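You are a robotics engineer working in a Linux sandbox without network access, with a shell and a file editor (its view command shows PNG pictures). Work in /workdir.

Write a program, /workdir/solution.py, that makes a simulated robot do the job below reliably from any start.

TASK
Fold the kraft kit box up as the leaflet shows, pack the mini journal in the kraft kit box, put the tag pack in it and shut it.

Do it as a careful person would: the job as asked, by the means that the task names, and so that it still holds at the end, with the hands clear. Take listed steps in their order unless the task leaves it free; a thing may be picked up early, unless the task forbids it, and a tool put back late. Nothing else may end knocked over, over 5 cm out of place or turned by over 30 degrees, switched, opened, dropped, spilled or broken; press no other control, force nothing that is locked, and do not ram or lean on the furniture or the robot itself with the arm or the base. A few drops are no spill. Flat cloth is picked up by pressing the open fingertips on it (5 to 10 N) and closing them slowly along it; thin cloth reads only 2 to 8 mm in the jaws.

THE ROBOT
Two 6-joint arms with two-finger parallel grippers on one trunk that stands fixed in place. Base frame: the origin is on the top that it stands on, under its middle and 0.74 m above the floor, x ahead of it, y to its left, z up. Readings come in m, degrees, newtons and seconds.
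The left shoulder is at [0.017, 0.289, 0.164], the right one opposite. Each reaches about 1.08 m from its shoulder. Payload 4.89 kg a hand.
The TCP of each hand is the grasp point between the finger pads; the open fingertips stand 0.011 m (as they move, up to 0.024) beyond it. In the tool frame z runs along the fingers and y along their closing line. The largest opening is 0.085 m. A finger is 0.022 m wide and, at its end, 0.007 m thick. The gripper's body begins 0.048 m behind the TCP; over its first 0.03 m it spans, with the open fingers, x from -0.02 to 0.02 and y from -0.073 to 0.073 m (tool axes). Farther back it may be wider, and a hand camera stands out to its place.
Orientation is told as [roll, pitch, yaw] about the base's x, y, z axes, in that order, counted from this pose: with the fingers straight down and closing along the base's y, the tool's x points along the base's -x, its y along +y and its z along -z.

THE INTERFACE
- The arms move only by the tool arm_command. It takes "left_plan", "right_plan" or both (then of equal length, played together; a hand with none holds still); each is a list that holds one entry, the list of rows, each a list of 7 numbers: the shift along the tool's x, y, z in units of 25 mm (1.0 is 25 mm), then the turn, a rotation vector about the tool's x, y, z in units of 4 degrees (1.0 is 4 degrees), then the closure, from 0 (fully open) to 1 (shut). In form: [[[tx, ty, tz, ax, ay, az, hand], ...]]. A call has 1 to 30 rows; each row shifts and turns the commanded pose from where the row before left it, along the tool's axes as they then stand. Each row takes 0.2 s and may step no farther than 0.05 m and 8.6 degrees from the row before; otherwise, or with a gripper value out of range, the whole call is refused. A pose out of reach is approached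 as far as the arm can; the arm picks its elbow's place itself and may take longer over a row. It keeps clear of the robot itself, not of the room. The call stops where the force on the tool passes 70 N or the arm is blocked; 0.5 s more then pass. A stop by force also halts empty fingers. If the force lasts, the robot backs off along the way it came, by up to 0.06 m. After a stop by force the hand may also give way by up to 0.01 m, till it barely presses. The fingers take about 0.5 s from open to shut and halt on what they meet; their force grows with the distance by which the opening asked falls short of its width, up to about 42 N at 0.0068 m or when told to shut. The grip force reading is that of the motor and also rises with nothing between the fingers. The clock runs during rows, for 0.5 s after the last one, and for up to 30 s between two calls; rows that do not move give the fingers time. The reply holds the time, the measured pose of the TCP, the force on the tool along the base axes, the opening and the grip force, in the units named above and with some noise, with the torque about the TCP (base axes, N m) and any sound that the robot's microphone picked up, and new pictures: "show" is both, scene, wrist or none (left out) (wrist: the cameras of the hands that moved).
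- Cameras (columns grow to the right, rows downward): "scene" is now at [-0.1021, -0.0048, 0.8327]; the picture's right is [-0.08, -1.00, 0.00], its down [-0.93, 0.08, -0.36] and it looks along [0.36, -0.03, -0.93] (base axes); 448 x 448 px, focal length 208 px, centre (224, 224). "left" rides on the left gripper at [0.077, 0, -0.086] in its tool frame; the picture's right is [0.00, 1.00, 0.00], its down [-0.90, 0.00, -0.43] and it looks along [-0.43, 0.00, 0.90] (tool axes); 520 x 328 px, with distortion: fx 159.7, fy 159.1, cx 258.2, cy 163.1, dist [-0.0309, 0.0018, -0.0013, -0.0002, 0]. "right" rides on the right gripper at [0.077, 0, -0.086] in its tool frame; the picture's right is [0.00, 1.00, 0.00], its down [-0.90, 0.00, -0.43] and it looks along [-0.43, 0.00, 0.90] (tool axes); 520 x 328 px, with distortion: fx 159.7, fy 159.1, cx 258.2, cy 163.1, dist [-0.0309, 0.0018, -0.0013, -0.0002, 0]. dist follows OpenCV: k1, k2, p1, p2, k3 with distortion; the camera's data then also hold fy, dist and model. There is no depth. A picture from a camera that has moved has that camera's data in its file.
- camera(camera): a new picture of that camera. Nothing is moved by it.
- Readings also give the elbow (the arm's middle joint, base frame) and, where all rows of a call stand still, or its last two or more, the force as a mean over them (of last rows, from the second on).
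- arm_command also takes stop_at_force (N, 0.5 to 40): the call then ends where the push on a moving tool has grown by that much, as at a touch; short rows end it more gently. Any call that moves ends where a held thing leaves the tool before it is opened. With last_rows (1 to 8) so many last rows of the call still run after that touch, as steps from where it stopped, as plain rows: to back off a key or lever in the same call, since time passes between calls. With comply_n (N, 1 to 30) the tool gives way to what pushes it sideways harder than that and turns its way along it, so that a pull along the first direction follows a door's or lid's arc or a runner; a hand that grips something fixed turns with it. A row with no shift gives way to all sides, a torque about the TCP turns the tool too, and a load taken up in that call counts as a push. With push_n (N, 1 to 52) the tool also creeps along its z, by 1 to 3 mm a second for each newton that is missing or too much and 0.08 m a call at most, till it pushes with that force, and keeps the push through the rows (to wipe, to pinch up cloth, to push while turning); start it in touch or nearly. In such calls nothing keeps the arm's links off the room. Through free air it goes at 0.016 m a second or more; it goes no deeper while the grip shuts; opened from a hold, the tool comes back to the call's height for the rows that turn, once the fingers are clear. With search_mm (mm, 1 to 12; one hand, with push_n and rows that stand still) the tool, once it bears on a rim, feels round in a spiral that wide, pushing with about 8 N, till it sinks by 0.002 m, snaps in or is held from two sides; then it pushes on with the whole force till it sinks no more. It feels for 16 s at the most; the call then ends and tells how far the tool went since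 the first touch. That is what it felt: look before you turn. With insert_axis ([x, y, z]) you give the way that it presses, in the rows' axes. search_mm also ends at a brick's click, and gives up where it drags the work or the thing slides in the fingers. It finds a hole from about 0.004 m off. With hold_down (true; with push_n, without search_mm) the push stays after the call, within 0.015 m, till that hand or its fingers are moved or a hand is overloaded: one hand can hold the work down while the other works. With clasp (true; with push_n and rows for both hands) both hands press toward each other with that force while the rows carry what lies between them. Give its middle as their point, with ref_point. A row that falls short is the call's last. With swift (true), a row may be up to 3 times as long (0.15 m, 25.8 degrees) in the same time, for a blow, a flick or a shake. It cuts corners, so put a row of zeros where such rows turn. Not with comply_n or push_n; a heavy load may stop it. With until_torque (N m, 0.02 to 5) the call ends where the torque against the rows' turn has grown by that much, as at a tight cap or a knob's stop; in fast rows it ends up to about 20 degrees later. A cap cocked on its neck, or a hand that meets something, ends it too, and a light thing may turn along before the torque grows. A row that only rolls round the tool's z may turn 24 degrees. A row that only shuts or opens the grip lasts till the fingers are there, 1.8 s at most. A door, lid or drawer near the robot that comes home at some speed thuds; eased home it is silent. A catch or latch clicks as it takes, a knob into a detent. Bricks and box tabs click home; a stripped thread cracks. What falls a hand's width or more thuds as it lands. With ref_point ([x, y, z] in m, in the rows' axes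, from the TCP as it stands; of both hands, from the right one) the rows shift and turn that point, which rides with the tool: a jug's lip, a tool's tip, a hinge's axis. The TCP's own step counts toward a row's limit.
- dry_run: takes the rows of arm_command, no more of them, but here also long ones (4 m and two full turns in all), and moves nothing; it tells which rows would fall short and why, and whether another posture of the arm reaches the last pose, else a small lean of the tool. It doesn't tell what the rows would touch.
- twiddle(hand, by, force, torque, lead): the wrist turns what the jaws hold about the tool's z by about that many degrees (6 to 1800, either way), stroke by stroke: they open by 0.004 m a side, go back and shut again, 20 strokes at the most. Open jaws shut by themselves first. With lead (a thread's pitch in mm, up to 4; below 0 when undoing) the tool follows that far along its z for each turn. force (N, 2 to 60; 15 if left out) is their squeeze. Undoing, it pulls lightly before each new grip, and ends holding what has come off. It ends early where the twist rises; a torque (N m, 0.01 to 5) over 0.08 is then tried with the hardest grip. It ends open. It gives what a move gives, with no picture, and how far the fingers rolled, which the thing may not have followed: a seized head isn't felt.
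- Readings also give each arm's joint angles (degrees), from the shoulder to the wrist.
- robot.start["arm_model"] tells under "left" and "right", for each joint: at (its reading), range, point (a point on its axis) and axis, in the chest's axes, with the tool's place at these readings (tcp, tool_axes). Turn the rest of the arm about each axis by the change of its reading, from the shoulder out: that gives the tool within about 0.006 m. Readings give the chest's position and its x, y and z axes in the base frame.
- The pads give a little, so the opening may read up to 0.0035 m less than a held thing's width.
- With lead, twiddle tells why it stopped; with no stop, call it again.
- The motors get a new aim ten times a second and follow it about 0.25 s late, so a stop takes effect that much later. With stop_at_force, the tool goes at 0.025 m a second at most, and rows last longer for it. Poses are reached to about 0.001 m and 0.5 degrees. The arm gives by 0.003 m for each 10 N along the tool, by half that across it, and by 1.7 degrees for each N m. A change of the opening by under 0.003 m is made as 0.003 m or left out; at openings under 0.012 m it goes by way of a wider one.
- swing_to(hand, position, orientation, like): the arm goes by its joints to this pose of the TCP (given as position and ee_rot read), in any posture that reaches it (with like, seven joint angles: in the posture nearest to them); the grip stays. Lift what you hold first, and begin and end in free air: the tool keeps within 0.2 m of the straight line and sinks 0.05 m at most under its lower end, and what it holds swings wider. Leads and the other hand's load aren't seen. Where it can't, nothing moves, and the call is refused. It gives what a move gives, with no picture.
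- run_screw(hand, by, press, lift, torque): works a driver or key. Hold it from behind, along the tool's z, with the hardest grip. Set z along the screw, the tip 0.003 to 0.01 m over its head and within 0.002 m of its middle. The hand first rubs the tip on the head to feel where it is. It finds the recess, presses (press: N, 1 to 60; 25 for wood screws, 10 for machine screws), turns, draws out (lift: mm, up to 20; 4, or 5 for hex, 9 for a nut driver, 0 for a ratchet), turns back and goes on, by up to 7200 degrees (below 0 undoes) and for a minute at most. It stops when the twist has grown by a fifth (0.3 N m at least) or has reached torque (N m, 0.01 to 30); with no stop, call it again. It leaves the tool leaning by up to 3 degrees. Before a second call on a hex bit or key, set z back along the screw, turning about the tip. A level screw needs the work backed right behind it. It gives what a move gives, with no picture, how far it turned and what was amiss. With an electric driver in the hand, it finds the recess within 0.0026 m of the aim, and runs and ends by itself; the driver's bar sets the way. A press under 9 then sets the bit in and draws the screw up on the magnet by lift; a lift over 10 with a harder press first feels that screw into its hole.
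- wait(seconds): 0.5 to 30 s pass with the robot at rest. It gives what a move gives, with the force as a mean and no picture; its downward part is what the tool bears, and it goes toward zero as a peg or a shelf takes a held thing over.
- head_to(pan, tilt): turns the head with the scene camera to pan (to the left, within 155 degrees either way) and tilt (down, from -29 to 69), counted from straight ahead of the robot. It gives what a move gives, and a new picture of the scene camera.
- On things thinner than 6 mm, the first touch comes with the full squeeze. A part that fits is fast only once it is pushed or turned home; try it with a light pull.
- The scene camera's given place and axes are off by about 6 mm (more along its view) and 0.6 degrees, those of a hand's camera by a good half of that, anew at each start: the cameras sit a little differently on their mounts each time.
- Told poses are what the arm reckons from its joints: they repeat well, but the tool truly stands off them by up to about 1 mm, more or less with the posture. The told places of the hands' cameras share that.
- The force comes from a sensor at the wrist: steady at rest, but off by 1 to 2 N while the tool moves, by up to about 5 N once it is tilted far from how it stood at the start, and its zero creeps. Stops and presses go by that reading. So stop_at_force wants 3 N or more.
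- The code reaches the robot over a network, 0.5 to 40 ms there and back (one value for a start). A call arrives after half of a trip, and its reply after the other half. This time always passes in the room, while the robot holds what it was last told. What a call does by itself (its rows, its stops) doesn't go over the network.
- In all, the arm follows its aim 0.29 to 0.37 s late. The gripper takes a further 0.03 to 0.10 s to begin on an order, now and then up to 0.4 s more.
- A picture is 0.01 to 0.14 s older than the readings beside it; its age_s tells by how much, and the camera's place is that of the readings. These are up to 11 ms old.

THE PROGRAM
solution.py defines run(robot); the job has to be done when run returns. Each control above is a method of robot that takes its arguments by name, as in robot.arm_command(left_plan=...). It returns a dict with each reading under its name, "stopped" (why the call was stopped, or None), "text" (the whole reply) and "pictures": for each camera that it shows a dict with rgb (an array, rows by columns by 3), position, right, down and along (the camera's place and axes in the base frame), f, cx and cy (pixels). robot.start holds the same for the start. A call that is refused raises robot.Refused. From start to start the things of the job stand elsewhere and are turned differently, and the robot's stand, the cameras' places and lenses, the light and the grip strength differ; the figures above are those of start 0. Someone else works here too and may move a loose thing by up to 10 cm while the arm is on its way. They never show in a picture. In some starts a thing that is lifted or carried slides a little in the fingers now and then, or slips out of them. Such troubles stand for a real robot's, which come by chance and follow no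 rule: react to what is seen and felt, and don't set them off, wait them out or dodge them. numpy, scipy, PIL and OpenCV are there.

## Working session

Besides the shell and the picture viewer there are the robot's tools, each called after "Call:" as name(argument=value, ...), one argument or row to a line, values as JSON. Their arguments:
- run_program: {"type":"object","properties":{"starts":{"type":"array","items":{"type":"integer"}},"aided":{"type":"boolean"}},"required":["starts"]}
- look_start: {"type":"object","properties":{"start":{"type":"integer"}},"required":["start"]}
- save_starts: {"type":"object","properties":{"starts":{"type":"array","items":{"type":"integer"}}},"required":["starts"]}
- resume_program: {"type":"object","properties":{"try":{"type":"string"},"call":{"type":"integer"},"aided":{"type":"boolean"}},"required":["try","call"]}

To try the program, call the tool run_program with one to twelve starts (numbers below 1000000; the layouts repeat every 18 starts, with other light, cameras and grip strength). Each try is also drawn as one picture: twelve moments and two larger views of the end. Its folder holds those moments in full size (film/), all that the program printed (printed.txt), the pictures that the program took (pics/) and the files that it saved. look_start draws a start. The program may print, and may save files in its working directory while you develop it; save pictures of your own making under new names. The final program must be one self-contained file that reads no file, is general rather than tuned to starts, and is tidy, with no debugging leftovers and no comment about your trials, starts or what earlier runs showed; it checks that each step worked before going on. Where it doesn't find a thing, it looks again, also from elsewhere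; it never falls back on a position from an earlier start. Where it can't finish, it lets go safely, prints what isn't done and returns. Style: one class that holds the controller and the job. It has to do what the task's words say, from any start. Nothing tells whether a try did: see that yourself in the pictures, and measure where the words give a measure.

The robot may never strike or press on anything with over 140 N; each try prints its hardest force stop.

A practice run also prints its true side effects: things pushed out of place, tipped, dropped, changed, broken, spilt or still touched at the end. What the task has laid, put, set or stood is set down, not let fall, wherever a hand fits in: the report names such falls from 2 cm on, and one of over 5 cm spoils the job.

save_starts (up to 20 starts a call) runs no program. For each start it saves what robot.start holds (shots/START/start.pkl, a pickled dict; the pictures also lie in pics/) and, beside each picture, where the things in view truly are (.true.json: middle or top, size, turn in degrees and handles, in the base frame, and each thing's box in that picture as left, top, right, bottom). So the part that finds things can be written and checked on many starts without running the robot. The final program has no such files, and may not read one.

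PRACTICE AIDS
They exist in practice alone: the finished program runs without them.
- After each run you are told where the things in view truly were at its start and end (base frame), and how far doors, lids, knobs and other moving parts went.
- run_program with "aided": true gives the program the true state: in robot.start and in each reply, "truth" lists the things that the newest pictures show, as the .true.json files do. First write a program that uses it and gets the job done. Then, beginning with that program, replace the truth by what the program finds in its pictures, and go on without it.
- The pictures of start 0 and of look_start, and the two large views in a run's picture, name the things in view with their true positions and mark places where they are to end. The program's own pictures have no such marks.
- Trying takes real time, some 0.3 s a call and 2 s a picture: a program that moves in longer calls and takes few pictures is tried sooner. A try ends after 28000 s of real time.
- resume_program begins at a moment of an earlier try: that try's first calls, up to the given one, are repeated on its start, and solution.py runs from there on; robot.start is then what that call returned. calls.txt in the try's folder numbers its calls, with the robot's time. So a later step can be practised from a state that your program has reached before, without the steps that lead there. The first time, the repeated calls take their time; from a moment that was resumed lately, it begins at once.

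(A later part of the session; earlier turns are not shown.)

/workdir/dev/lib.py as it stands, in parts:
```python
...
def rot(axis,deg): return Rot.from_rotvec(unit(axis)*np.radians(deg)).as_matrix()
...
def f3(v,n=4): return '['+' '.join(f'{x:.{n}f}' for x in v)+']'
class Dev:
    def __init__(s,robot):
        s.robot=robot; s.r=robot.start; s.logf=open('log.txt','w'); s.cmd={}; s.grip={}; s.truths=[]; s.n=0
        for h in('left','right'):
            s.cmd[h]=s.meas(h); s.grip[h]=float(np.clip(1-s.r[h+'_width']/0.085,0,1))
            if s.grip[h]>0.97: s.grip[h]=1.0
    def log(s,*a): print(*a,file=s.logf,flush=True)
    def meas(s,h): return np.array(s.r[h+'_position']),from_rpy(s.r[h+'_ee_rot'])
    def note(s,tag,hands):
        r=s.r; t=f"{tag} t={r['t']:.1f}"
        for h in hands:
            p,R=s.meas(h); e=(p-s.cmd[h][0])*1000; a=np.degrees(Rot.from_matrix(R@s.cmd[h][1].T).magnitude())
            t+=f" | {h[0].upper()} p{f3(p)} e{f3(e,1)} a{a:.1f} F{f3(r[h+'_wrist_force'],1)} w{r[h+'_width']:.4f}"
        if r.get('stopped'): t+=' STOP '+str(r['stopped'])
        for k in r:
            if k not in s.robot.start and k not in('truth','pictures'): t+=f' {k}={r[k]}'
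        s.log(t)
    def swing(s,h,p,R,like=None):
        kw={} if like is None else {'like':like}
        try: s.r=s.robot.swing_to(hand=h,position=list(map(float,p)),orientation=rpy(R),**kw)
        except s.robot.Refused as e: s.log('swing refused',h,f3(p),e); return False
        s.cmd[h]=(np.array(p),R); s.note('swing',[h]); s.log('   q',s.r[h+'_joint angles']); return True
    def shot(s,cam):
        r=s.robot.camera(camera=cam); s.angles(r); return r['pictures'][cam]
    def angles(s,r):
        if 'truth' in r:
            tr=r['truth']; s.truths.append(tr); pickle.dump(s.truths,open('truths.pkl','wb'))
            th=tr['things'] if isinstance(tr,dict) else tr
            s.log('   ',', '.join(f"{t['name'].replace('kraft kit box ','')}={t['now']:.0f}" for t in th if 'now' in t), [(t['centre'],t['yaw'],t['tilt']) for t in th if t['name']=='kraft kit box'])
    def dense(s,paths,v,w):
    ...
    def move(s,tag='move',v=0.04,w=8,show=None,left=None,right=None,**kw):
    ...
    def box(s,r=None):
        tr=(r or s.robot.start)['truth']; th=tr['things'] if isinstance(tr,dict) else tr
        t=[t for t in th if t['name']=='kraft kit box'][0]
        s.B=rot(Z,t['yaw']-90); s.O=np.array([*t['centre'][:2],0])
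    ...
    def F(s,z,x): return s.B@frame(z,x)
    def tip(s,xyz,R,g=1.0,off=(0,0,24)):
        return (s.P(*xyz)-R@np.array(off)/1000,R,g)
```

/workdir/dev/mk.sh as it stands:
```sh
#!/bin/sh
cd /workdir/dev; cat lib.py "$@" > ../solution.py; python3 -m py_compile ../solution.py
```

View /workdir/z.png

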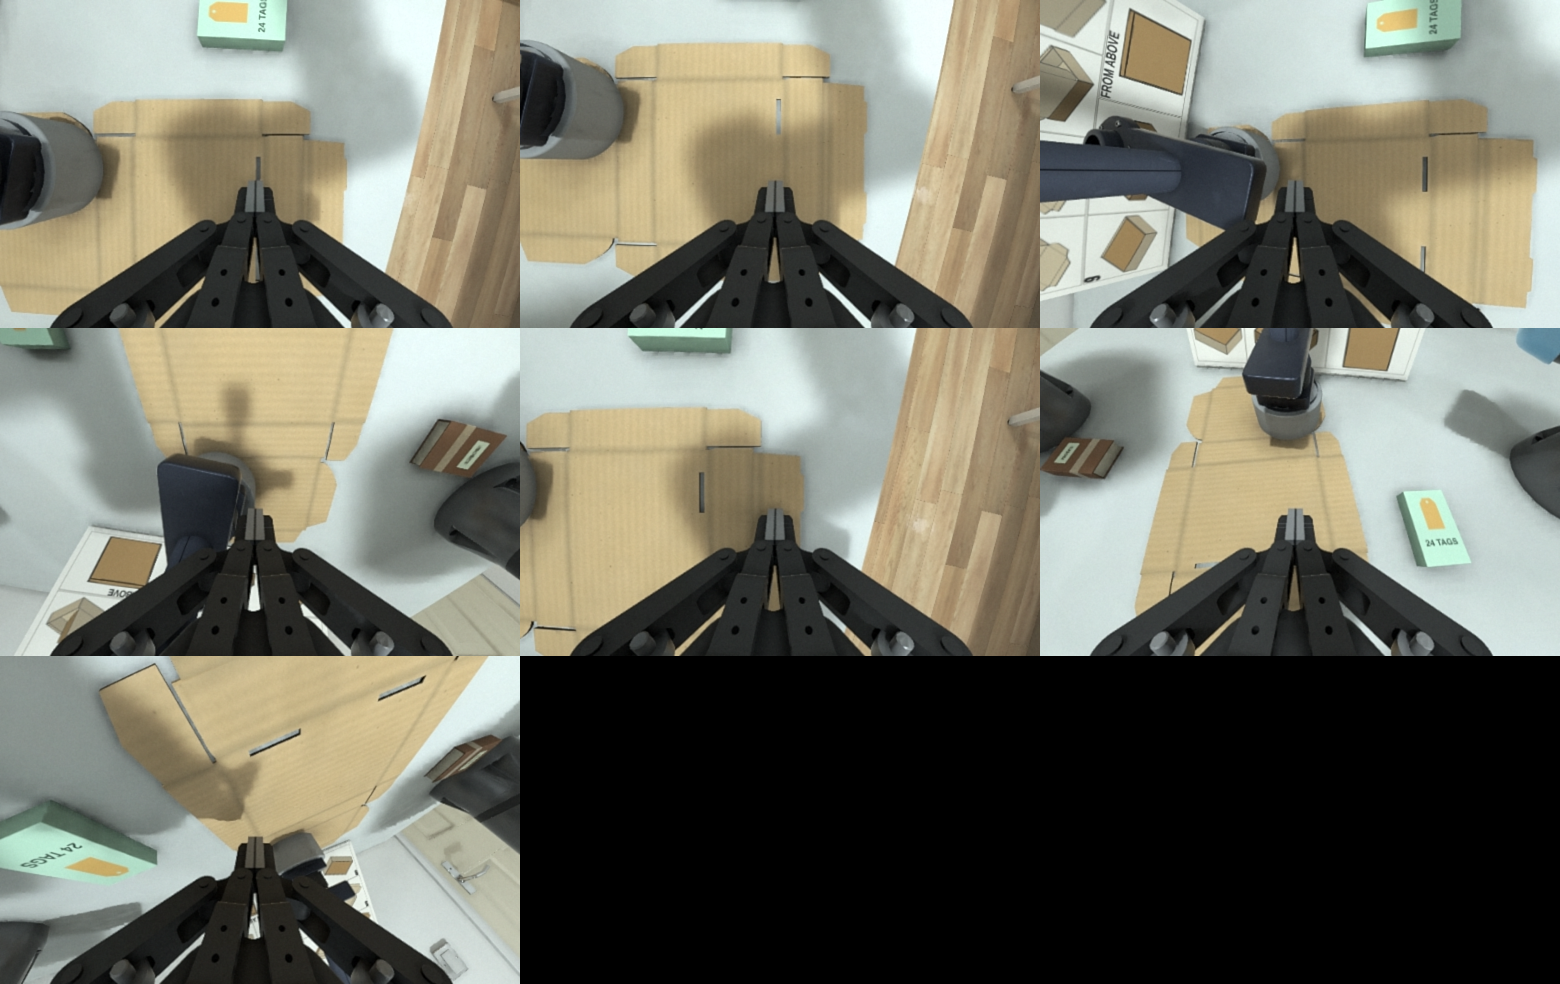

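```bash
cd /workdir/dev; cat > util.py <<'EOF'
import json,glob,numpy as np,cv2,pickle
from PIL import Image
exec(open('/workdir/dev/lib.py').read())
def load(f):
    c=json.load(open(f.replace('.png','.json'))); c={k:(np.array(v) if isinstance(v,list) else v) for k,v in c.items()}
    c['rgb']=np.array(Image.open(f).convert('RGB')); return c
def project(c,P):
    d=np.asarray(P)-c['position']; z=d@c['along']; x=d@c['right']/z; y=d@c['down']/z
    if 'dist' in c:
        k1,k2,p1,p2,k3=c['dist']; r2=x*x+y*y; s=1+k1*r2+k2*r2*r2+k3*r2**3
        x,y=x*s+2*p1*x*y+p2*(r2+2*x*x),y*s+p1*(r2+2*y*y)+2*p2*x*y
    u=np.stack([c['cx']+c['f']*x,c['cy']+c.get('fy',c['f'])*y],-1); u[z<0.005]=-1e4
    return u
def rectify(c,O,B,xr,yr,res,z=3):
    X,Y=np.meshgrid(np.arange(*xr,res),np.arange(yr[1],yr[0],-res))
    P=O+np.stack([X,Y,0*X+z],-1)@B.T/1000
    u=project(c,P).astype(np.float32)
    return cv2.remap(c['rgb'],u[...,0],u[...,1],cv2.INTER_CUBIC)
EOF
cat > t.py <<'EOF'
from util import *
B=rot(Z,13);O=np.array([.159,-.016,0])
fs=sorted(glob.glob('../runs/004_start0/pics/*left.png'))[1:]
res=1/3.5
im=rectify(load(fs[1]),O,B,(-280,170),(-135,135),res)
B2=rot(Z,-193);O2=np.array([.16,-.04,0])
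im2=rectify(load('../runs/003_start13/pics/016_left.png'),O2,B2,(-280,170),(-135,135),res)[::-1].copy()
im=np.concatenate([im[:int(140/res)],im2[:int(150/res)]])
for x in range(-280,170,10):
    for y0 in (0,int(140/res)):
        for y in range(0,135,10):
            cv2.circle(im,(round((x+280)/res),y0+round((135-y)/res)),2 if x%50==0 and y%50==0 else 1,(255,0,0) if x%50==0 or y%50==0 else (0,0,255),-1)
    if x%50==0: cv2.putText(im,str(x),(round((x+280)/res)-10,12),0,.5,(255,0,0),1)
Image.fromarray(im).save('../z.png')
# table edges
for i in range(18):
    c=load(f'../shots/{i}/pics/000_scene.png')
    im=rectify(c,np.zeros(3),np.eye(3),(200,600),(-100,100),2,0).astype(float)
    s=np.median((im[...,0]-im[...,2])/im.sum(-1),axis=0); 
    s=np.percentile((im[...,0]-im[...,2])/(1+im.sum(-1)),10,axis=0)
    k=np.argmax(s[3:]-s[:-3]); print(i,200+2*(k+1.5),end='; ')
EOF
python3 t.py
```

```text
0 379.0; 1 431.0; 2 371.0; 3 375.0; 4 375.0; 5 379.0; 6 367.0; 7 389.0; 8 385.0; 9 371.0; 10 379.0; 11 387.0; 12 387.0; 13 455.0; 14 373.0; 15 433.0; 16 419.0; 17 415.0; 
```

View /workdir/z.png

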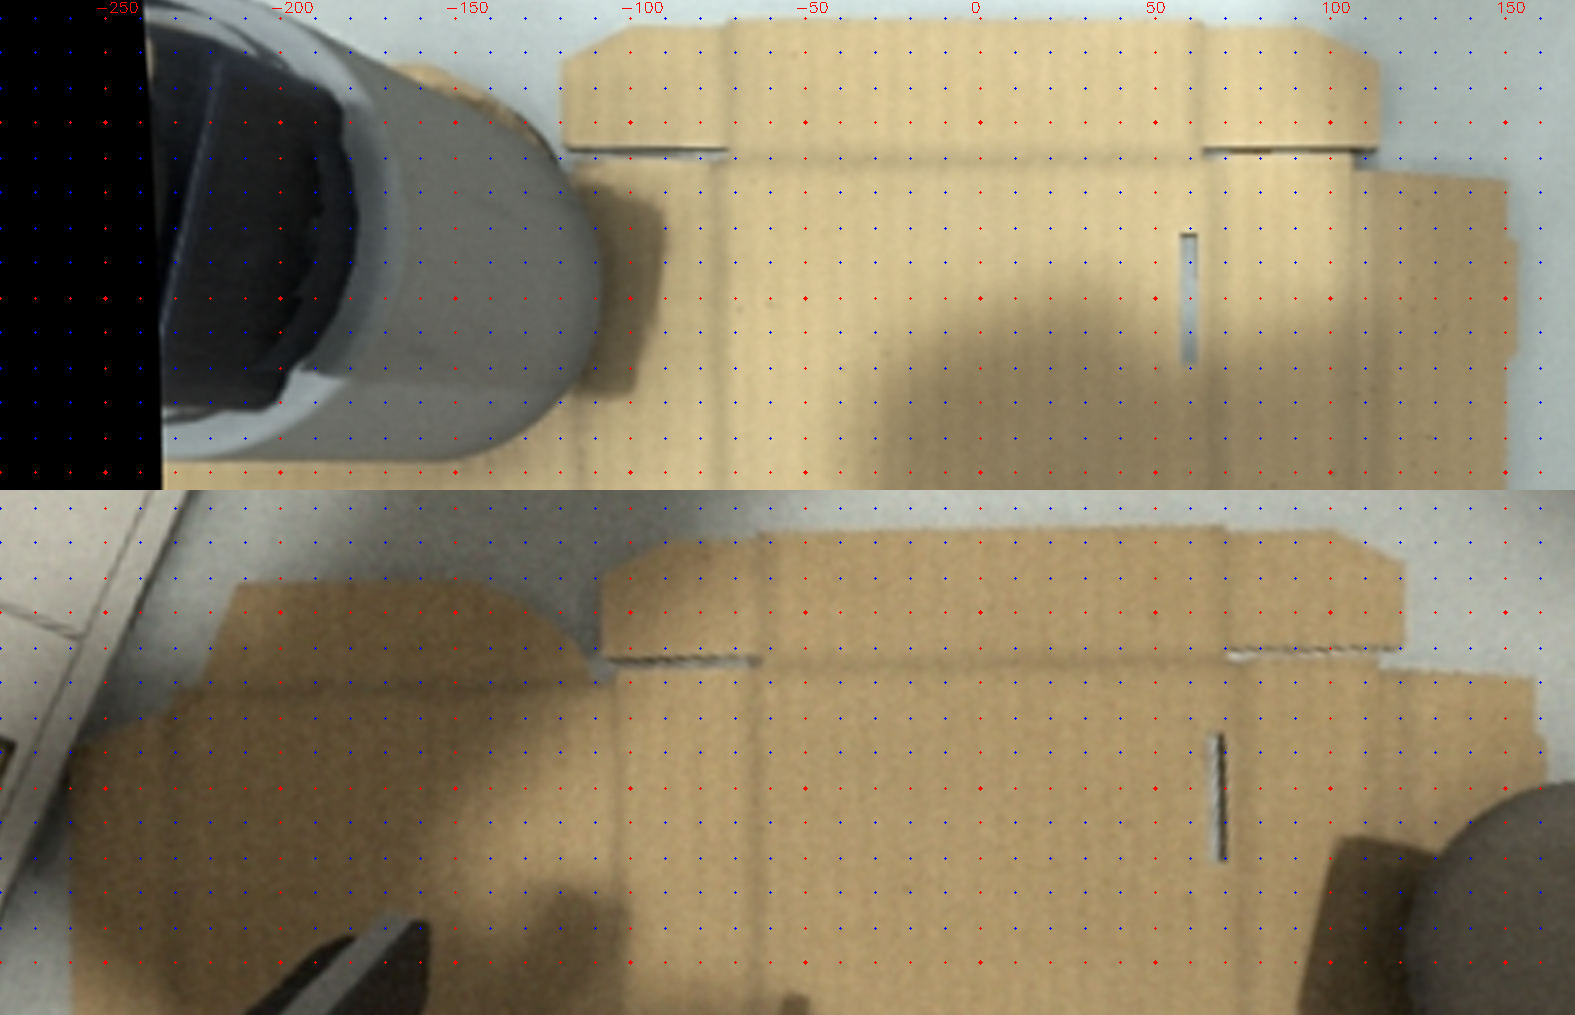

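```bash
cd /workdir/dev; python3 - <<'EOF'
s=open('lib.py').read()
s=s.replace("""            if k not in s.robot.start and k not in('truth','pictures'): t+=f' {k}={r[k]}'""","""            if k not in s.robot.start and k not in('truth','pictures') and 'joints allow' not in k and 'mean force' not in k: t+=f' {k}={r[k]}'""")
s=s.replace("t+=' STOP '+str(r['stopped'])","t+=' STOP '+str(r['stopped'])[:70]")
s=s.replace("""p{f3(p)} e{f3(e,1)} a{a:.1f} F{f3(r[h+'_wrist_force'],1)}""","""p{f3(s.B.T@(p+R[:,2]*.024-s.O)*1000,1)} e{f3(s.B.T@e,1)} a{a:.1f} F{f3(s.B.T@r.get(h+'_mean force',r[h+'_wrist_force']),1)}""")
s=s.replace("s.truths=[]; s.n=0","s.truths=[]; s.n=0; s.B=np.eye(3); s.O=np.zeros(3)")
s=s.replace("""for t in th if 'now' in t)""","""for t in th if 'now' in t and abs(t['now'])>0.6)""")
s=s.replace("""        s.log(t)
""","""        for l in r['text'].split('\\n'):
            if not l.startswith(('t:','left_','right_','chest','head','left joints','right joints','stopped','pictures','truth')): t+=' ## '+l[:160]
        s.log(t)
""")
open('lib.py','w').write(s)
EOF
cat > e2.py <<'EOF'
def run(robot):
    d=Dev(robot); d.box()
    d.move(left=[(*d.cmd['left'],1.0)],right=[(*d.cmd['right'],1.0)])
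    RL=d.F([0,-.5,-.866],[0,1,0]); RR=d.F([0,0,-1],[0,-1,0])
    d.swing('left',*d.tip((0,50,60),RL)[:2]); d.swing('right',*d.tip((0,-145,60),RR)[:2])
    d.move(left=[d.tip((0,50,14),RL)],right=[d.tip((0,-145,6),RR)])
    d.move('hold',left=[d.tip((0,50,0),RL)],stop_at_force=5)
    d.move('press',left=[(d.cmd['left'][0]-Z*0.003,RL)]*3)
    d.move('table',right=[d.tip((0,-145,-5),RR)],stop_at_force=3,v=0.002)
    z0=(d.meas('right')[0][2]-.024)*1000; d.log('z0',z0)
    T=lambda y,z:d.tip((0,y-11,z+z0),RR)
    d.move('up',right=[T(-134,0.3)]*3)
    for y in (-128,-127,-126,-125): d.move('in',right=[T(y,0.3)]*3)
    for a in (5,10,20,30,45):
        d.move(f'arc{a}',right=[T(-86.5-38.5*np.cos(np.radians(a)),0.3+36*np.sin(np.radians(a)))]*3,v=0.003,show='wrist')
    d.move('off',right=[T(-135,25)],show='wrist')
    d.move('low',right=[T(-135,2)])
    for y in (-110,-100,-90):
        d.move(f'push{y}',right=[T(-130,4),T(y,8),T(y,8),T(y,8)],v=0.01,show='wrist')
        d.move('off',right=[T(-135,8)],show='wrist')
    for y in (-85,-75,-65,-55):
        d.move(f'push{y}',right=[T(-130,8),T(-95,20),T(y,20),T(y,20),T(y,20)],v=0.01,show='wrist')
        d.move('off',right=[T(-135,20)],show='wrist')
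    robot.wait(seconds=20); d.shot('right'); d.shot('left')
EOF
./mk.sh e2.py
```

```text
(no output)
```

Call:
run_program(
  starts=[15],
  aided=true,
)

```text
start 15: the program ran to its end; ended at 73 s after 36 calls; force stops 1, the hardest at 70 N; side effects: kit box is still touched; picture: runs/005_start15/film.png
truly, at the start (base frame, m): kraft kit box middle [0.249, -0.017, 0.002], turned 74.0 degrees; mini journal middle [0.194, -0.2, 0.009], turned -32.0 degrees; kraft kit box inside top [0.247, -0.017, 0.003], turned 74.0 degrees; tag pack middle [0.166, 0.313, 0.008], turned -47.0 degrees; pink t-shirt middle [0.212, 0.725, 0.023], its own corners (two of the hem, then the upper outer ends) [[0.157, 0.773, 0.035], [0.308, 0.775, 0.002], [0.226, 0.629, 0.001], [0.138, 0.756, 0.027]], the middle of its top edge [0.146, 0.77, 0.002], 25% lying open; kraft kit box inner wall middle [0.378, -0.054, 0.002], turned to 0.0 degrees (shut 90.0, open 0.0); kraft kit box left front ear middle [0.307, -0.144, 0.002], turned to 0.0 degrees (shut 90.0, open 0.0); kraft kit box wall top middle [0.357, -0.048, 0.002], turned to -0.0 degrees (shut 90.0, open 0.0); kraft kit box front wall middle [0.335, -0.041, 0.002], turned to -0.0 degrees (shut 90.0, open 0.0)
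truly, at the end (base frame, m): kraft kit box middle [0.249, -0.017, 0.002], turned 74.0 degrees; mini journal middle [0.192, -0.202, 0.009], turned -32.0 degrees; kraft kit box inside top [0.248, -0.017, 0.003], turned 74.0 degrees; tag pack middle [0.166, 0.313, 0.008], turned -47.0 degrees; kraft kit box right side middle [0.278, 0.085, 0.002], turned to 0.1 degrees (shut 90.0, open 0.0); kraft kit box left side middle [0.221, -0.119, 0.002], turned to 0.0 degrees (shut 90.0, open 0.0); kraft kit box right back ear middle [0.193, 0.109, 0.002], turned to 0.0 degrees (shut 90.0, open 0.0); kraft kit box right front ear middle [0.365, 0.06, 0.002], turned to -0.0 degrees (shut 90.0, open 0.0); kraft kit box front wall middle [0.335, -0.041, 0.002], turned to 0.0 degrees (shut 90.0, open 0.0); kraft kit box left back ear middle [0.136, -0.095, 0.002], turned to 0.0 degrees (shut 90.0, open 0.0); kraft kit box back wall middle [0.164, 0.007, 0.002], turned to 0.0 degrees (shut 90.0, open 0.0); kraft kit box left front ear middle [0.307, -0.143, 0.002], turned to -0.0 degrees (shut 90.0, open 0.0); kraft kit box wall top middle [0.357, -0.047, 0.002], turned to -0.0 degrees (shut 90.0, open 0.0); kraft kit box inner wall middle [0.378, -0.053, 0.002], turned to -0.0 degrees (shut 90.0, open 0.0); kraft kit box right lid wing middle [0.107, 0.123, 0.002], turned to 0.0 degrees (shut 90.0, open 0.0); kraft kit box lid middle [0.083, 0.03, 0.002], turned to -0.0 degrees (shut 90.0, open 0.0)
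truly, parts that move: kraft kit box inner wall turns from 90 (shut) to 0 (open) degrees: 0 at the start, 0 to 0 on the way, -0 at the end; kraft kit box left front ear turns from 90 (shut) to 0 (open) degrees: 0 at the start, 0 to 0 on the way, -0 at the end; kraft kit box wall top turns from 90 (shut) to 0 (open) degrees: -0 at the start, -0 to -0 on the way, -0 at the end; kraft kit box front wall turns from 90 (shut) to 0 (open) degrees: -0 at the start, -0 to -0 on the way, 0 at the end; kraft kit box right side turns from 90 (shut) to 0 (open) degrees: 0 at the start, 0 to 0.1 on the way, 0.1 at the end; kraft kit box right back ear turns from 90 (shut) to 0 (open) degrees: 0 at the start, 0 to 0.1 on the way, 0 at the end; kraft kit box right front ear turns from 90 (shut) to 0 (open) degrees: 0 at the start, 0 to 0 on the way, -0 at the end; kraft kit box back wall turns from 90 (shut) to 0 (open) degrees: -0 at the start, -0 to -0 on the way, 0 at the end
```

```bash
cd /workdir; cut -c1-260 runs/005_start15/log.txt
```

```text
move t=1.5 | L p[-147.8 723.4 238.3] e[-0.1 0.1 -0.1] a0.1 F[0.0 -0.0 0.0] w0.0000 | R p[381.0 -150.6 230.4] e[0.0 0.3 -0.3] a0.1 F[0.1 0.1 0.2] w0.0000
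swing t=4.3 | L p[-0.2 50.1 59.6] e[-0.2 0.0 -0.4] a0.3 F[0.4 -0.5 -0.7] w0.0000
   q [25.4, -1.9, 0.0, 143.7, 147.3, 60.7, -78.9]
swing t=6.1 | R p[-0.1 -144.9 59.6] e[-0.2 0.1 -0.4] a0.2 F[0.5 0.5 0.0] w0.0000
   q [34.5, -18.9, 0.0, 146.7, 127.9, 90.2, -39.5]
move t=7.3 | L p[-0.2 49.6 21.4] e[-0.2 -0.5 7.4] a0.2 F[-0.3 -0.9 -0.9] w0.0000 | R p[-0.3 -144.2 17.2] e[-0.2 1.0 11.2] a0.5 F[0.3 -0.6 0.5] w0.0060 STOP stopped in row 2 (right hand): the force on the tool passed its limit  stops so far=1, the hardest at 70
hold t=8.8 | L p[0.7 50.2 8.8] e[0.7 0.1 8.8] a0.3 F[-0.1 -0.7 0.8] w0.0000 STOP stopped in row 1 (left hand): the force on the tool changed by as much stops so far=1, the hardest at 70 N stopped in row 1 (left hand)=the force on the tool changed by as much as
press t=10.1 | L p[0.7 50.2 8.5] e[-0.0 0.1 2.7] a0.2 F[-2.1 -1.0 8.4] w0.0000 stops so far=1, the hardest at 70 N ## stops so far: 1, the hardest at 70 N
table t=11.1 | R p[-0.1 -144.2 16.9] e[-0.0 1.0 21.9] a0.5 F[0.0 -0.4 -0.4] w0.0000 STOP stopped in row 2 (right hand): the force on the tool changed by as muc stops so far=1, the hardest at 70 N stopped in row 2 (right hand)=the force on the tool changed by a
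z0 16.9
up t=12.4 | R p[0.5 -144.8 16.8] e[0.6 0.2 -0.4] a0.3 F[0.2 0.2 0.5] w0.0000 stops so far=1, the hardest at 70 N ## stops so far: 1, the hardest at 70 N
in t=13.7 | R p[0.1 -138.7 17.2] e[0.2 0.3 -0.0] a0.3 F[0.0 -0.1 0.3] w0.0000 stops so far=1, the hardest at 70 N ## stops so far: 1, the hardest at 70 N
in t=15.0 | R p[-0.4 -137.8 17.3] e[-0.2 0.2 0.1] a0.3 F[0.1 -0.5 0.6] w0.0000 stops so far=1, the hardest at 70 N ## stops so far: 1, the hardest at 70 N
in t=16.3 | R p[-0.0 -136.8 17.0] e[0.1 0.2 -0.2] a0.3 F[-0.4 -0.4 0.0] w0.0000 stops so far=1, the hardest at 70 N ## stops so far: 1, the hardest at 70 N
in t=17.6 | R p[-0.4 -135.7 16.8] e[-0.3 0.3 -0.4] a0.3 F[-0.4 -0.5 0.1] w0.0000 stops so far=1, the hardest at 70 N ## stops so far: 1, the hardest at 70 N
arc5 t=19.1 | R p[-0.4 -135.6 20.0] e[-0.3 0.2 -0.3] a0.3 F[-0.3 -0.0 0.4] w0.0000 stops so far=1, the hardest at 70 N ## stops so far: 1, the hardest at 70 N
     [([0.249, -0.017, 0.002], 74.0, 0)]
arc10 t=20.6 | R p[-0.1 -135.5 23.5] e[0.1 -0.1 0.0] a0.3 F[-0.6 0.1 0.4] w0.0000 stops so far=1, the hardest at 70 N ## stops so far: 1, the hardest at 70 N
     [([0.249, -0.017, 0.002], 74.0, 0)]
arc20 t=22.2 | R p[0.2 -133.4 29.5] e[0.3 0.3 -0.0] a0.3 F[-0.0 0.0 -0.2] w0.0000 stops so far=1, the hardest at 70 N ## stops so far: 1, the hardest at 70 N
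     [([0.249, -0.017, 0.002], 74.0, 0)]
arc30 t=23.9 | R p[0.3 -131.1 35.4] e[0.4 -0.2 0.2] a0.3 F[0.0 -0.3 -0.7] w0.0000 stops so far=1, the hardest at 70 N ## stops so far: 1, the hardest at 70 N
     [([0.249, -0.017, 0.002], 74.0, 0)]
arc45 t=25.8 | R p[-0.2 -125.0 42.6] e[-0.1 -0.2 -0.1] a0.3 F[0.1 -0.1 0.2] w0.0000 stops so far=1, the hardest at 70 N ## stops so far: 1, the hardest at 70 N
     [([0.249, -0.017, 0.002], 74.0, 0)]
off t=26.7 | R p[-0.1 -146.0 41.7] e[0.1 -0.0 -0.2] a0.3 F[0.4 0.4 0.4] w0.0000 stops so far=1, the hardest at 70 N ## stops so far: 1, the hardest at 70 N
     [([0.249, -0.017, 0.002], 74.0, 0)]
low t=27.6 | R p[-0.7 -146.3 19.0] e[-0.6 -0.2 0.1] a0.2 F[0.6 -0.2 0.0] w0.0000 stops so far=1, the hardest at 70 N ## stops so far: 1, the hardest at 70 N
push-110 t=29.5 | R p[-0.2 -120.9 24.8] e[-0.2 0.1 -0.1] a0.1 F[-0.3 0.5 -0.1] w0.0000 stops so far=1, the hardest at 70 N ## stops so far: 1, the hardest at 70 N
     [([0.249, -0.017, 0.002], 74.0, 0)]
off t=30.4 | R p[0.2 -146.0 24.9] e[0.2 -0.0 -0.0] a0.1 F[0.0 0.2 0.7] w0.0000 stops so far=1, the hardest at 70 N ## stops so far: 1, the hardest at 70 N
     [([0.249, -0.017, 0.002], 74.0, 0)]
push-100 t=32.5 | R p[0.2 -111.3 24.7] e[0.2 -0.3 -0.2] a0.1 F[-1.1 0.2 -0.1] w0.0000 stops so far=1, the hardest at 70 N ## stops so far: 1, the hardest at 70 N
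     [([0.249, -0.017, 0.002], 74.0, 0)]
off t=33.4 | R p[0.2 -145.7 24.7] e[0.2 0.2 -0.2] a0.2 F[-0.2 0.4 0.4] w0.0000 stops so far=1, the hardest at 70 N ## stops so far: 1, the hardest at 70 N
     [([0.249, -0.017, 0.002], 74.0, 0)]
push-90 t=35.7 | R p[-0.3 -101.0 24.4] e[-0.3 0.0 -0.5] a0.1 F[-0.7 0.7 0.2] w0.0000 stops so far=1, the hardest at 70 N ## stops so far: 1, the hardest at 70 N
     [([0.249, -0.017, 0.002], 74.0, 0)]
off t=36.8 | R p[0.1 -145.6 24.4] e[0.1 0.4 -0.5] a0.1 F[-0.0 1.2 0.3] w0.0000 stops so far=1, the hardest at 70 N ## stops so far: 1, the hardest at 70 N
     [([0.249, -0.017, 0.002], 74.0, 0)]
push-85 t=39.1 | R p[-0.4 -96.2 37.1] e[-0.4 -0.2 0.2] a0.1 F[-0.1 0.0 0.5] w0.0000 stops so far=1, the hardest at 70 N ## stops so far: 1, the hardest at 70 N
     [([0.249, -0.017, 0.002], 74.0, 0)]
off t=40.2 | R p[0.2 -146.1 37.1] e[0.2 -0.2 0.2] a0.2 F[0.2 0.6 -0.2] w0.0000 stops so far=1, the hardest at 70 N ## stops so far: 1, the hardest at 70 N
     [([0.249, -0.017, 0.002], 74.0, 0)]
push-75 t=42.9 | R p[-0.1 -86.1 37.3] e[-0.1 -0.1 0.4] a0.1 F[0.4 -0.0 0.8] w0.0000 stops so far=1, the hardest at 70 N ## stops so far: 1, the hardest at 70 N
     [([0.249, -0.017, 0.002], 74.0, 0)]
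off t=44.0 | R p[-0.4 -145.7 36.9] e[-0.4 0.2 -0.0] a0.2 F[-0.9 -0.5 0.2] w0.0000 stops so far=1, the hardest at 70 N ## stops so far: 1, the hardest at 70 N
     [([0.249, -0.017, 0.002], 74.0, 0)]
push-65 t=46.9 | R p[-0.4 -76.1 36.9] e[-0.4 -0.1 -0.0] a0.1 F[-0.3 0.2 0.4] w0.0000 stops so far=1, the hardest at 70 N ## stops so far: 1, the hardest at 70 N
     [([0.249, -0.017, 0.002], 74.0, 0)]
off t=48.0 | R p[-0.2 -145.4 36.7] e[-0.2 0.5 -0.2] a0.3 F[0.0 0.6 0.1] w0.0000 stops so far=1, the hardest at 70 N ## stops so far: 1, the hardest at 70 N
     [([0.249, -0.017, 0.002], 74.0, 0)]
push-55 t=51.1 | R p[-0.0 -65.2 36.7] e[-0.0 0.8 -0.2] a0.1 F[0.1 0.4 0.2] w0.0000 stops so far=1, the hardest at 70 N ## stops so far: 1, the hardest at 70 N
     [([0.249, -0.017, 0.002], 74.0, 0)]
off t=52.2 | R p[-0.4 -145.2 37.2] e[-0.4 0.7 0.3] a0.3 F[0.2 0.5 -0.2] w0.0000 stops so far=1, the hardest at 70 N ## stops so far: 1, the hardest at 70 N
     [([0.249, -0.017, 0.002], 74.0, 0)]
     [([0.249, -0.017, 0.002], 74.0, 0)]
     [([0.249, -0.017, 0.002], 74.0, 0)]
```

```bash
cd /workdir/dev; python3 - <<'EOF'
s=open('lib.py').read()
a=s.index("        if r.get('stopped'): t+="); b=s.index("        s.log(t)\n")
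s=s[:a]+"""        if r.get('stopped'): t+=' STOP '+str(r['stopped'])[8:].replace('the force on the tool','F')[:45]
        for l in r['text'].split('\\n'):
            if not l.startswith(('t:','left_','right_','chest','head','left joints','right joints','stop','pictures','truth')): t+=' ## '+l[:160]
"""+s[b:]
s=s.replace(" e{f3(s.B.T@e,1)} a{a:.1f} F","{(' e'+f3(s.B.T@e,1)) if np.linalg.norm(e)>1.2 else ''}{f' a{a:.1f}' if a>0.7 else ''} F")
s=s.replace(""" w{r[h+'_width']:.4f}\"""","""\"+(f" w{r[h+'_width']*1000:.1f}" if r[h+'_width']>0.0005 else '')""")
s=s.replace("""t=f"{tag} t={r['t']:.1f}\"""","""t=f"{tag} {r['t']:.0f}s\"""")
s=s.replace("""[(t['centre'],t['yaw'],t['tilt']) for t in th if t['name']=='kraft kit box']""","""*[(f3(s.B.T@(t['centre']-s.O)*1000,0),t['yaw'],t['tilt']) for t in th if t['name']=='kraft kit box']""")
open('lib.py','w').write(s)
EOF
cat > e2.py <<'EOF'
def run(robot):
    d=Dev(robot); d.box()
    RL=d.F([0,-.5,-.866],[0,1,0]); RR=d.F([0,0,-1],[0,-1,0])
    d.swing('left',*d.tip((0,50,60),RL)[:2]); d.swing('right',*d.tip((0,-145,60),RR)[:2])
    d.move(left=[d.tip((0,50,14),RL)]*3,right=[d.tip((0,-145,6),RR)]*3)
    d.move('hold',left=[d.tip((0,50,0),RL)],stop_at_force=5)
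    d.move('press',left=[(d.cmd['left'][0]-Z*0.003,RL)])
    d.move('table',right=[d.tip((0,-145,-5),RR)],stop_at_force=3,v=0.002)
    z0=(d.meas('right')[0][2]-.024)*1000; d.log('z0',z0)
    T=lambda y,z:d.tip((0,y-11,z+z0),RR)
    d.move('up',right=[T(-134,0.3),T(-128,.3),T(-127,.3),T(-127,.3),T(-127,.3)])
    for y in (-126,-125): d.move('in',right=[T(y,0.3)]*3)
    for a in (5,15,30,45):
        d.move(f'arc{a}',right=[T(-86.5-38.5*np.cos(np.radians(a)),0.3+36*np.sin(np.radians(a)))]*3,v=0.003,show='wrist')
    d.move('off',right=[T(-135,25),T(-135,1)],show='wrist')
    for y in (-100,-90):
        d.move(f'push{y}',right=[T(-130,1),T(y,6),T(y,6),T(y,6)],v=0.01,show='wrist')
        d.move('off',right=[T(-130,6)],show='wrist')
    for y in (-80,-65):
        d.move(f'push{y}',right=[T(-120,8),T(-92,18),T(y,18),T(y,18),T(y,18)],v=0.01,show='wrist')
        d.move('off',right=[T(-130,18)],show='wrist')
    robot.wait(seconds=6); d.shot('right'); d.shot('left')
EOF
./mk.sh e2.py
```

```text
(no output)
```

Call:
run_program(
  starts=[16,2],
  aided=true,
)

```text
start 16: the program ran to its end; ended at 40 s after 25 calls; force stops 0; side effects: none; picture: runs/006_start16/film.png
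truly, at the start (base frame, m): kraft kit box middle [0.21, 0.071, 0.002], turned 84.0 degrees; mini journal middle [0.17, -0.284, 0.009], turned 128.0 degrees; kraft kit box inside top [0.209, 0.071, 0.003], turned 84.0 degrees; tag pack middle [0.189, 0.254, 0.008], turned 79.0 degrees; kraft kit box right front ear middle [0.311, 0.167, 0.002], turned to 0.0 degrees (shut 90.0, open 0.0); kraft kit box left front ear middle [0.289, -0.043, 0.002], turned to 0.0 degrees (shut 90.0, open 0.0); kraft kit box inner wall middle [0.344, 0.057, 0.002], turned to 0.0 degrees (shut 90.0, open 0.0); kraft kit box wall top middle [0.321, 0.06, 0.002], turned to -0.0 degrees (shut 90.0, open 0.0); kraft kit box right side middle [0.221, 0.177, 0.002], turned to 0.0 degrees (shut 90.0, open 0.0); kraft kit box front wall middle [0.299, 0.062, 0.002], turned to -0.0 degrees (shut 90.0, open 0.0)
truly, at the end (base frame, m): kraft kit box middle [0.21, 0.071, 0.002], turned 84.0 degrees; mini journal middle [0.17, -0.284, 0.009], turned 128.0 degrees; kraft kit box inside top [0.209, 0.071, 0.003], turned 84.0 degrees; tag pack middle [0.189, 0.254, 0.008], turned 79.0 degrees; kraft kit box right side middle [0.221, 0.177, 0.002], turned to 0.0 degrees (shut 90.0, open 0.0); kraft kit box left side middle [0.199, -0.034, 0.002], turned to 0.0 degrees (shut 90.0, open 0.0); kraft kit box right back ear middle [0.134, 0.186, 0.002], turned to 0.0 degrees (shut 90.0, open 0.0); kraft kit box right front ear middle [0.311, 0.167, 0.002], turned to 0.0 degrees (shut 90.0, open 0.0); kraft kit box left back ear middle [0.112, -0.025, 0.002], turned to 0.0 degrees (shut 90.0, open 0.0); kraft kit box left front ear middle [0.289, -0.043, 0.002], turned to 0.0 degrees (shut 90.0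, open 0.0); kraft kit box front wall middle [0.299, 0.062, 0.002], turned to -0.0 degrees (shut 90.0, open 0.0); kraft kit box back wall middle [0.122, 0.08, 0.002], turned to -0.0 degrees (shut 90.0, open 0.0); kraft kit box wall top middle [0.321, 0.06, 0.002], turned to -0.0 degrees (shut 90.0, open 0.0); kraft kit box inner wall middle [0.344, 0.057, 0.002], turned to 0.0 degrees (shut 90.0, open 0.0); kraft kit box right lid wing middle [0.047, 0.185, 0.002], turned to 0.0 degrees (shut 90.0, open 0.0); kraft kit box lid middle [0.039, 0.089, 0.002], turned to 0.0 degrees (shut 90.0, open 0.0)
truly, parts that move: kraft kit box right front ear turns from 90 (shut) to 0 (open) degrees: 0 at the start, 0 to 0 on the way, 0 at the end; kraft kit box left front ear turns from 90 (shut) to 0 (open) degrees: 0 at the start, 0 to 0 on the way, 0 at the end; kraft kit box inner wall turns from 90 (shut) to 0 (open) degrees: 0 at the start, 0 to 0 on the way, 0 at the end; kraft kit box wall top turns from 90 (shut) to 0 (open) degrees: -0 at the start, -0 to -0 on the way, -0 at the end; kraft kit box right side turns from 90 (shut) to 0 (open) degrees: 0 at the start, 0 to 0 on the way, 0 at the end; kraft kit box front wall turns from 90 (shut) to 0 (open) degrees: -0 at the start, -0 to -0 on the way, -0 at the end; kraft kit box right back ear turns from 90 (shut) to 0 (open) degrees: 0 at the start, 0 to 0 on the way, 0 at the end; kraft kit box back wall turns from 90 (shut) to 0 (open) degrees: -0 at the start, -0 to -0 on the way, -0 at the end

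start 2: the program ran to its end; ended at 42 s after 25 calls; force stops 0; side effects: kit box is still touched; picture: runs/006_start2/film.png
truly, at the start (base frame, m): kraft kit box middle [0.195, 0.011, 0.002], turned 102.0 degrees; mini journal middle [0.194, -0.279, 0.009], turned 28.0 degrees; kraft kit box inside top [0.194, 0.011, 0.003], turned 102.0 degrees; tag pack middle [0.209, 0.187, 0.008], turned -54.0 degrees; kraft kit box inner wall middle [0.326, 0.04, 0.002], turned to 0.0 degrees (shut 90.0, open 0.0); kraft kit box wall top middle [0.305, 0.035, 0.002], turned to -0.0 degrees (shut 90.0, open 0.0); kraft kit box front wall middle [0.282, 0.03, 0.002], turned to -0.0 degrees (shut 90.0, open 0.0); kraft kit box right front ear middle [0.261, 0.134, 0.002], turned to 0.0 degrees (shut 90.0, open 0.0)
truly, at the end (base frame, m): kraft kit box middle [0.193, 0.02, 0.002], turned 103.0 degrees; mini journal middle [0.194, -0.279, 0.009], turned 28.0 degrees; kraft kit box inside top [0.191, 0.019, 0.003], turned 103.0 degrees; tag pack middle [0.209, 0.191, 0.008], turned -57.0 degrees; kraft kit box left side middle [0.216, -0.084, 0.002], turned to -0.0 degrees (shut 90.0, open 0.0); kraft kit box right side middle [0.169, 0.123, 0.002], turned to 0.1 degrees (shut 90.0, open 0.0); kraft kit box left back ear middle [0.13, -0.103, 0.002], turned to 0.0 degrees (shut 90.0, open 0.0); kraft kit box front wall middle [0.279, 0.039, 0.002], turned to 0.0 degrees (shut 90.0, open 0.0); kraft kit box right front ear middle [0.257, 0.143, 0.002], turned to 0.0 degrees (shut 90.0, open 0.0); kraft kit box right back ear middle [0.083, 0.103, 0.002], turned to 0.1 degrees (shut 90.0, open 0.0); kraft kit box back wall middle [0.106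, 0.0, 0.002], turned to 0.0 degrees (shut 90.0, open 0.0); kraft kit box left front ear middle [0.304, -0.064, 0.002], turned to 0.0 degrees (shut 90.0, open 0.0); kraft kit box wall top middle [0.302, 0.045, 0.002], turned to -0.0 degrees (shut 90.0, open 0.0); kraft kit box inner wall middle [0.323, 0.05, 0.002], turned to -0.0 degrees (shut 90.0, open 0.0); kraft kit box lid middle [0.025, -0.019, 0.002], turned to -0.0 degrees (shut 90.0, open 0.0); kraft kit box right lid wing middle [0.001, 0.075, 0.002], turned to 0.0 degrees (shut 90.0, open 0.0)
truly, parts that move: kraft kit box inner wall turns from 90 (shut) to 0 (open) degrees: 0 at the start, 0 to 0 on the way, -0 at the end; kraft kit box wall top turns from 90 (shut) to 0 (open) degrees: -0 at the start, -0 to -0 on the way, -0 at the end; kraft kit box front wall turns from 90 (shut) to 0 (open) degrees: -0 at the start, -0 to -0 on the way, 0 at the end; kraft kit box right front ear turns from 90 (shut) to 0 (open) degrees: 0 at the start, 0 to 0 on the way, 0 at the end; kraft kit box right side turns from 90 (shut) to 0 (open) degrees: 0 at the start, 0 to 0.1 on the way, 0.1 at the end; kraft kit box right back ear turns from 90 (shut) to 0 (open) degrees: 0 at the start, 0 to 0.1 on the way, 0.1 at the end; kraft kit box back wall turns from 90 (shut) to 0 (open) degrees: -0 at the start, -0 to -0 on the way, 0 at the end; kraft kit box left side turns from 90 (shut) to 0 (open) degrees: 0 at the start, 0 to 0.1 on the way, -0 at the end
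```

```bash
cd /workdir; cut -c1-200 runs/006_start16/log.txt; tail -32 runs/007_start2/log.txt | cut -c1-200
```

```text
swing 2s | L p[0.6 49.7 59.8] F[1.6 -0.2 0.7] w85.1
   q [10.3, -28.8, 0.0, 158.7, 132.5, 60.0, -85.2]
swing 4s | R p[0.1 -145.8 59.8] F[-0.2 -0.1 0.0] w85.1
   q [47.9, -6.3, 0.0, 138.0, 132.0, 90.4, -36.1]
move 6s | L p[-0.2 49.6 57.3] e[-0.2 -0.4 43.3] F[1.0 -0.1 0.0] w42.9 | R p[-0.0 -144.6 33.0] e[0.0 0.4 27.0] F[0.1 0.5 0.5] w42.2 ## left hand out of reach, approached as far as the arm can: row 1 (r
hold 7s | L p[-0.2 49.6 57.2] e[-0.2 -0.4 57.2] F[1.2 -0.3 -0.1] ## left hand out of reach, approached as far as the arm can: row 1 (row 1: the arm would meet the robot's body; short by 0.014 m and 0.
press 8s | L p[-0.2 49.6 57.2] e[-0.2 -0.4 60.2] F[1.1 -0.4 -0.2]
table 10s | R p[0.1 -144.6 22.1] e[0.1 0.4 27.1] F[0.4 -0.1 0.5]
z0 22.1
up 11s | R p[-0.2 -138.3 49.6] e[-0.1 -0.3 27.2] F[-0.1 0.1 0.5]
in 12s | R p[-0.3 -137.1 49.5] e[-0.3 -0.1 27.1] F[-0.2 0.2 0.3]
in 14s | R p[-0.2 -136.1 49.5] e[-0.2 -0.1 27.1] F[-0.2 0.2 0.2]
arc5 15s | R p[-0.2 -136.2 52.7] e[-0.2 -0.3 27.2] F[0.4 0.2 0.2]
     ('[0 0 2]', 84.0, 0)
arc15 16s | R p[-0.3 -134.8 59.0] e[-0.2 -0.1 27.3] F[0.3 -0.1 -0.4]
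     ('[0 0 2]', 84.0, 0)
arc30 18s | R p[-0.5 -130.6 67.8] e[-0.5 0.3 27.4] F[-0.0 0.2 -0.3]
     ('[0 0 2]', 84.0, 0)
arc45 20s | R p[-0.1 -124.1 75.4] e[-0.0 0.6 27.5] F[0.2 -0.2 0.3]
     ('[0 0 2]', 84.0, 0)
off 21s | R p[-0.0 -146.4 50.7] e[0.0 -0.4 27.6] F[0.5 0.9 0.9]
     ('[0 0 2]', 84.0, 0)
push-100 23s | R p[-0.6 -110.9 55.8] e[-0.5 0.1 27.7] F[-0.1 0.3 0.6]
     ('[0 0 2]', 84.0, 0)
off 24s | R p[-0.1 -141.4 55.6] e[-0.0 -0.5 27.5] F[0.1 1.0 0.6]
     ('[0 0 2]', 84.0, 0)
push-90 26s | R p[-0.3 -101.0 55.5] e[-0.2 0.0 27.4] F[0.4 -0.1 0.3]
     ('[0 0 2]', 84.0, 0)
off 27s | R p[-0.2 -140.5 55.4] e[-0.2 0.4 27.3] F[0.5 1.2 0.2]
     ('[0 0 2]', 84.0, 0)
push-80 29s | R p[0.0 -90.6 67.9] e[0.1 0.4 27.8] F[0.4 0.3 0.5]
     ('[0 0 2]', 84.0, 0)
off 30s | R p[0.1 -141.1 67.5] e[0.2 -0.2 27.4] F[0.1 0.7 0.4]
     ('[0 0 2]', 84.0, 0)
push-65 33s | R p[-0.4 -76.0 66.9] e[-0.4 0.0 26.8] F[0.4 -0.1 0.3]
     ('[0 0 2]', 84.0, 0)
off 34s | R p[0.1 -141.1 66.9] e[0.2 -0.2 26.8] F[-0.1 0.2 0.4]
     ('[0 0 2]', 84.0, 0)
     ('[0 0 2]', 84.0, 0)
     ('[0 0 2]', 84.0, 0)tail: cannot open 'runs/007_start2/log.txt' for reading: No such file or directory
```

```bash
cd /workdir; cut -c1-170 runs/006_start2/log.txt | head -24
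```

```text
swing 4s | L p[-0.2 50.6 59.6] F[-0.1 0.1 -1.2] w85.2
   q [34.6, 1.1, 0.0, 130.5, -25.5, -69.9, 140.6]
swing 6s | R p[-0.3 -145.0 60.1] F[0.2 0.4 -0.2] w85.2
   q [36.8, -12.9, 0.0, 142.9, 130.0, 90.3, -65.2]
move 7s | L p[-0.1 49.6 14.1] F[-0.1 0.0 -1.7] | R p[0.0 -145.5 6.0] F[0.6 0.5 -0.8]
hold 9s | L p[0.2 49.4 8.3] e[0.2 -0.6 8.3] F[0.6 -0.3 -0.5] STOP in row 1 (left hand): F changed by as much as
press 9s | L p[0.1 49.4 8.0] e[0.0 0.0 2.7] F[0.5 -1.2 8.8]
table 11s | R p[0.5 -145.0 -0.2] e[0.4 -0.1 4.8] F[0.4 0.0 0.2] STOP in row 6 (right hand): F changed by as much a
z0 -0.1999999999999988
up 13s | R p[-0.1 -138.1 0.1] F[0.2 -0.1 0.0]
in 14s | R p[-0.5 -136.8 0.3] F[0.4 0.1 -0.3]
in 15s | R p[-0.5 -136.8 0.3] F[0.4 0.1 -0.4]
arc5 16s | R p[-0.2 -136.3 3.3] F[0.3 -0.3 -0.6]
     ('[0 0 2]', 102.0, 0)
arc15 18s | R p[-0.7 -134.6 9.9] F[0.3 -0.1 -0.5]
     ('[0 0 2]', 102.0, 0)
arc30 20s | R p[0.1 -130.7 18.1] F[0.7 -0.1 -0.4]
     ('[0 0 2]', 102.0, 0)
arc45 22s | R p[-0.5 -125.3 25.7] F[0.4 0.0 -0.8]
     ('[0 0 2]', 102.0, 0)
off 23s | R p[-0.5 -146.5 1.7] F[0.2 0.4 -0.1]
     ('[0 0 2]', 102.0, 0)
push-100 25s | R p[-0.5 -111.3 5.8] F[0.5 -0.0 -0.4]
     ('[0 6 2]', 103.0, 0)
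```

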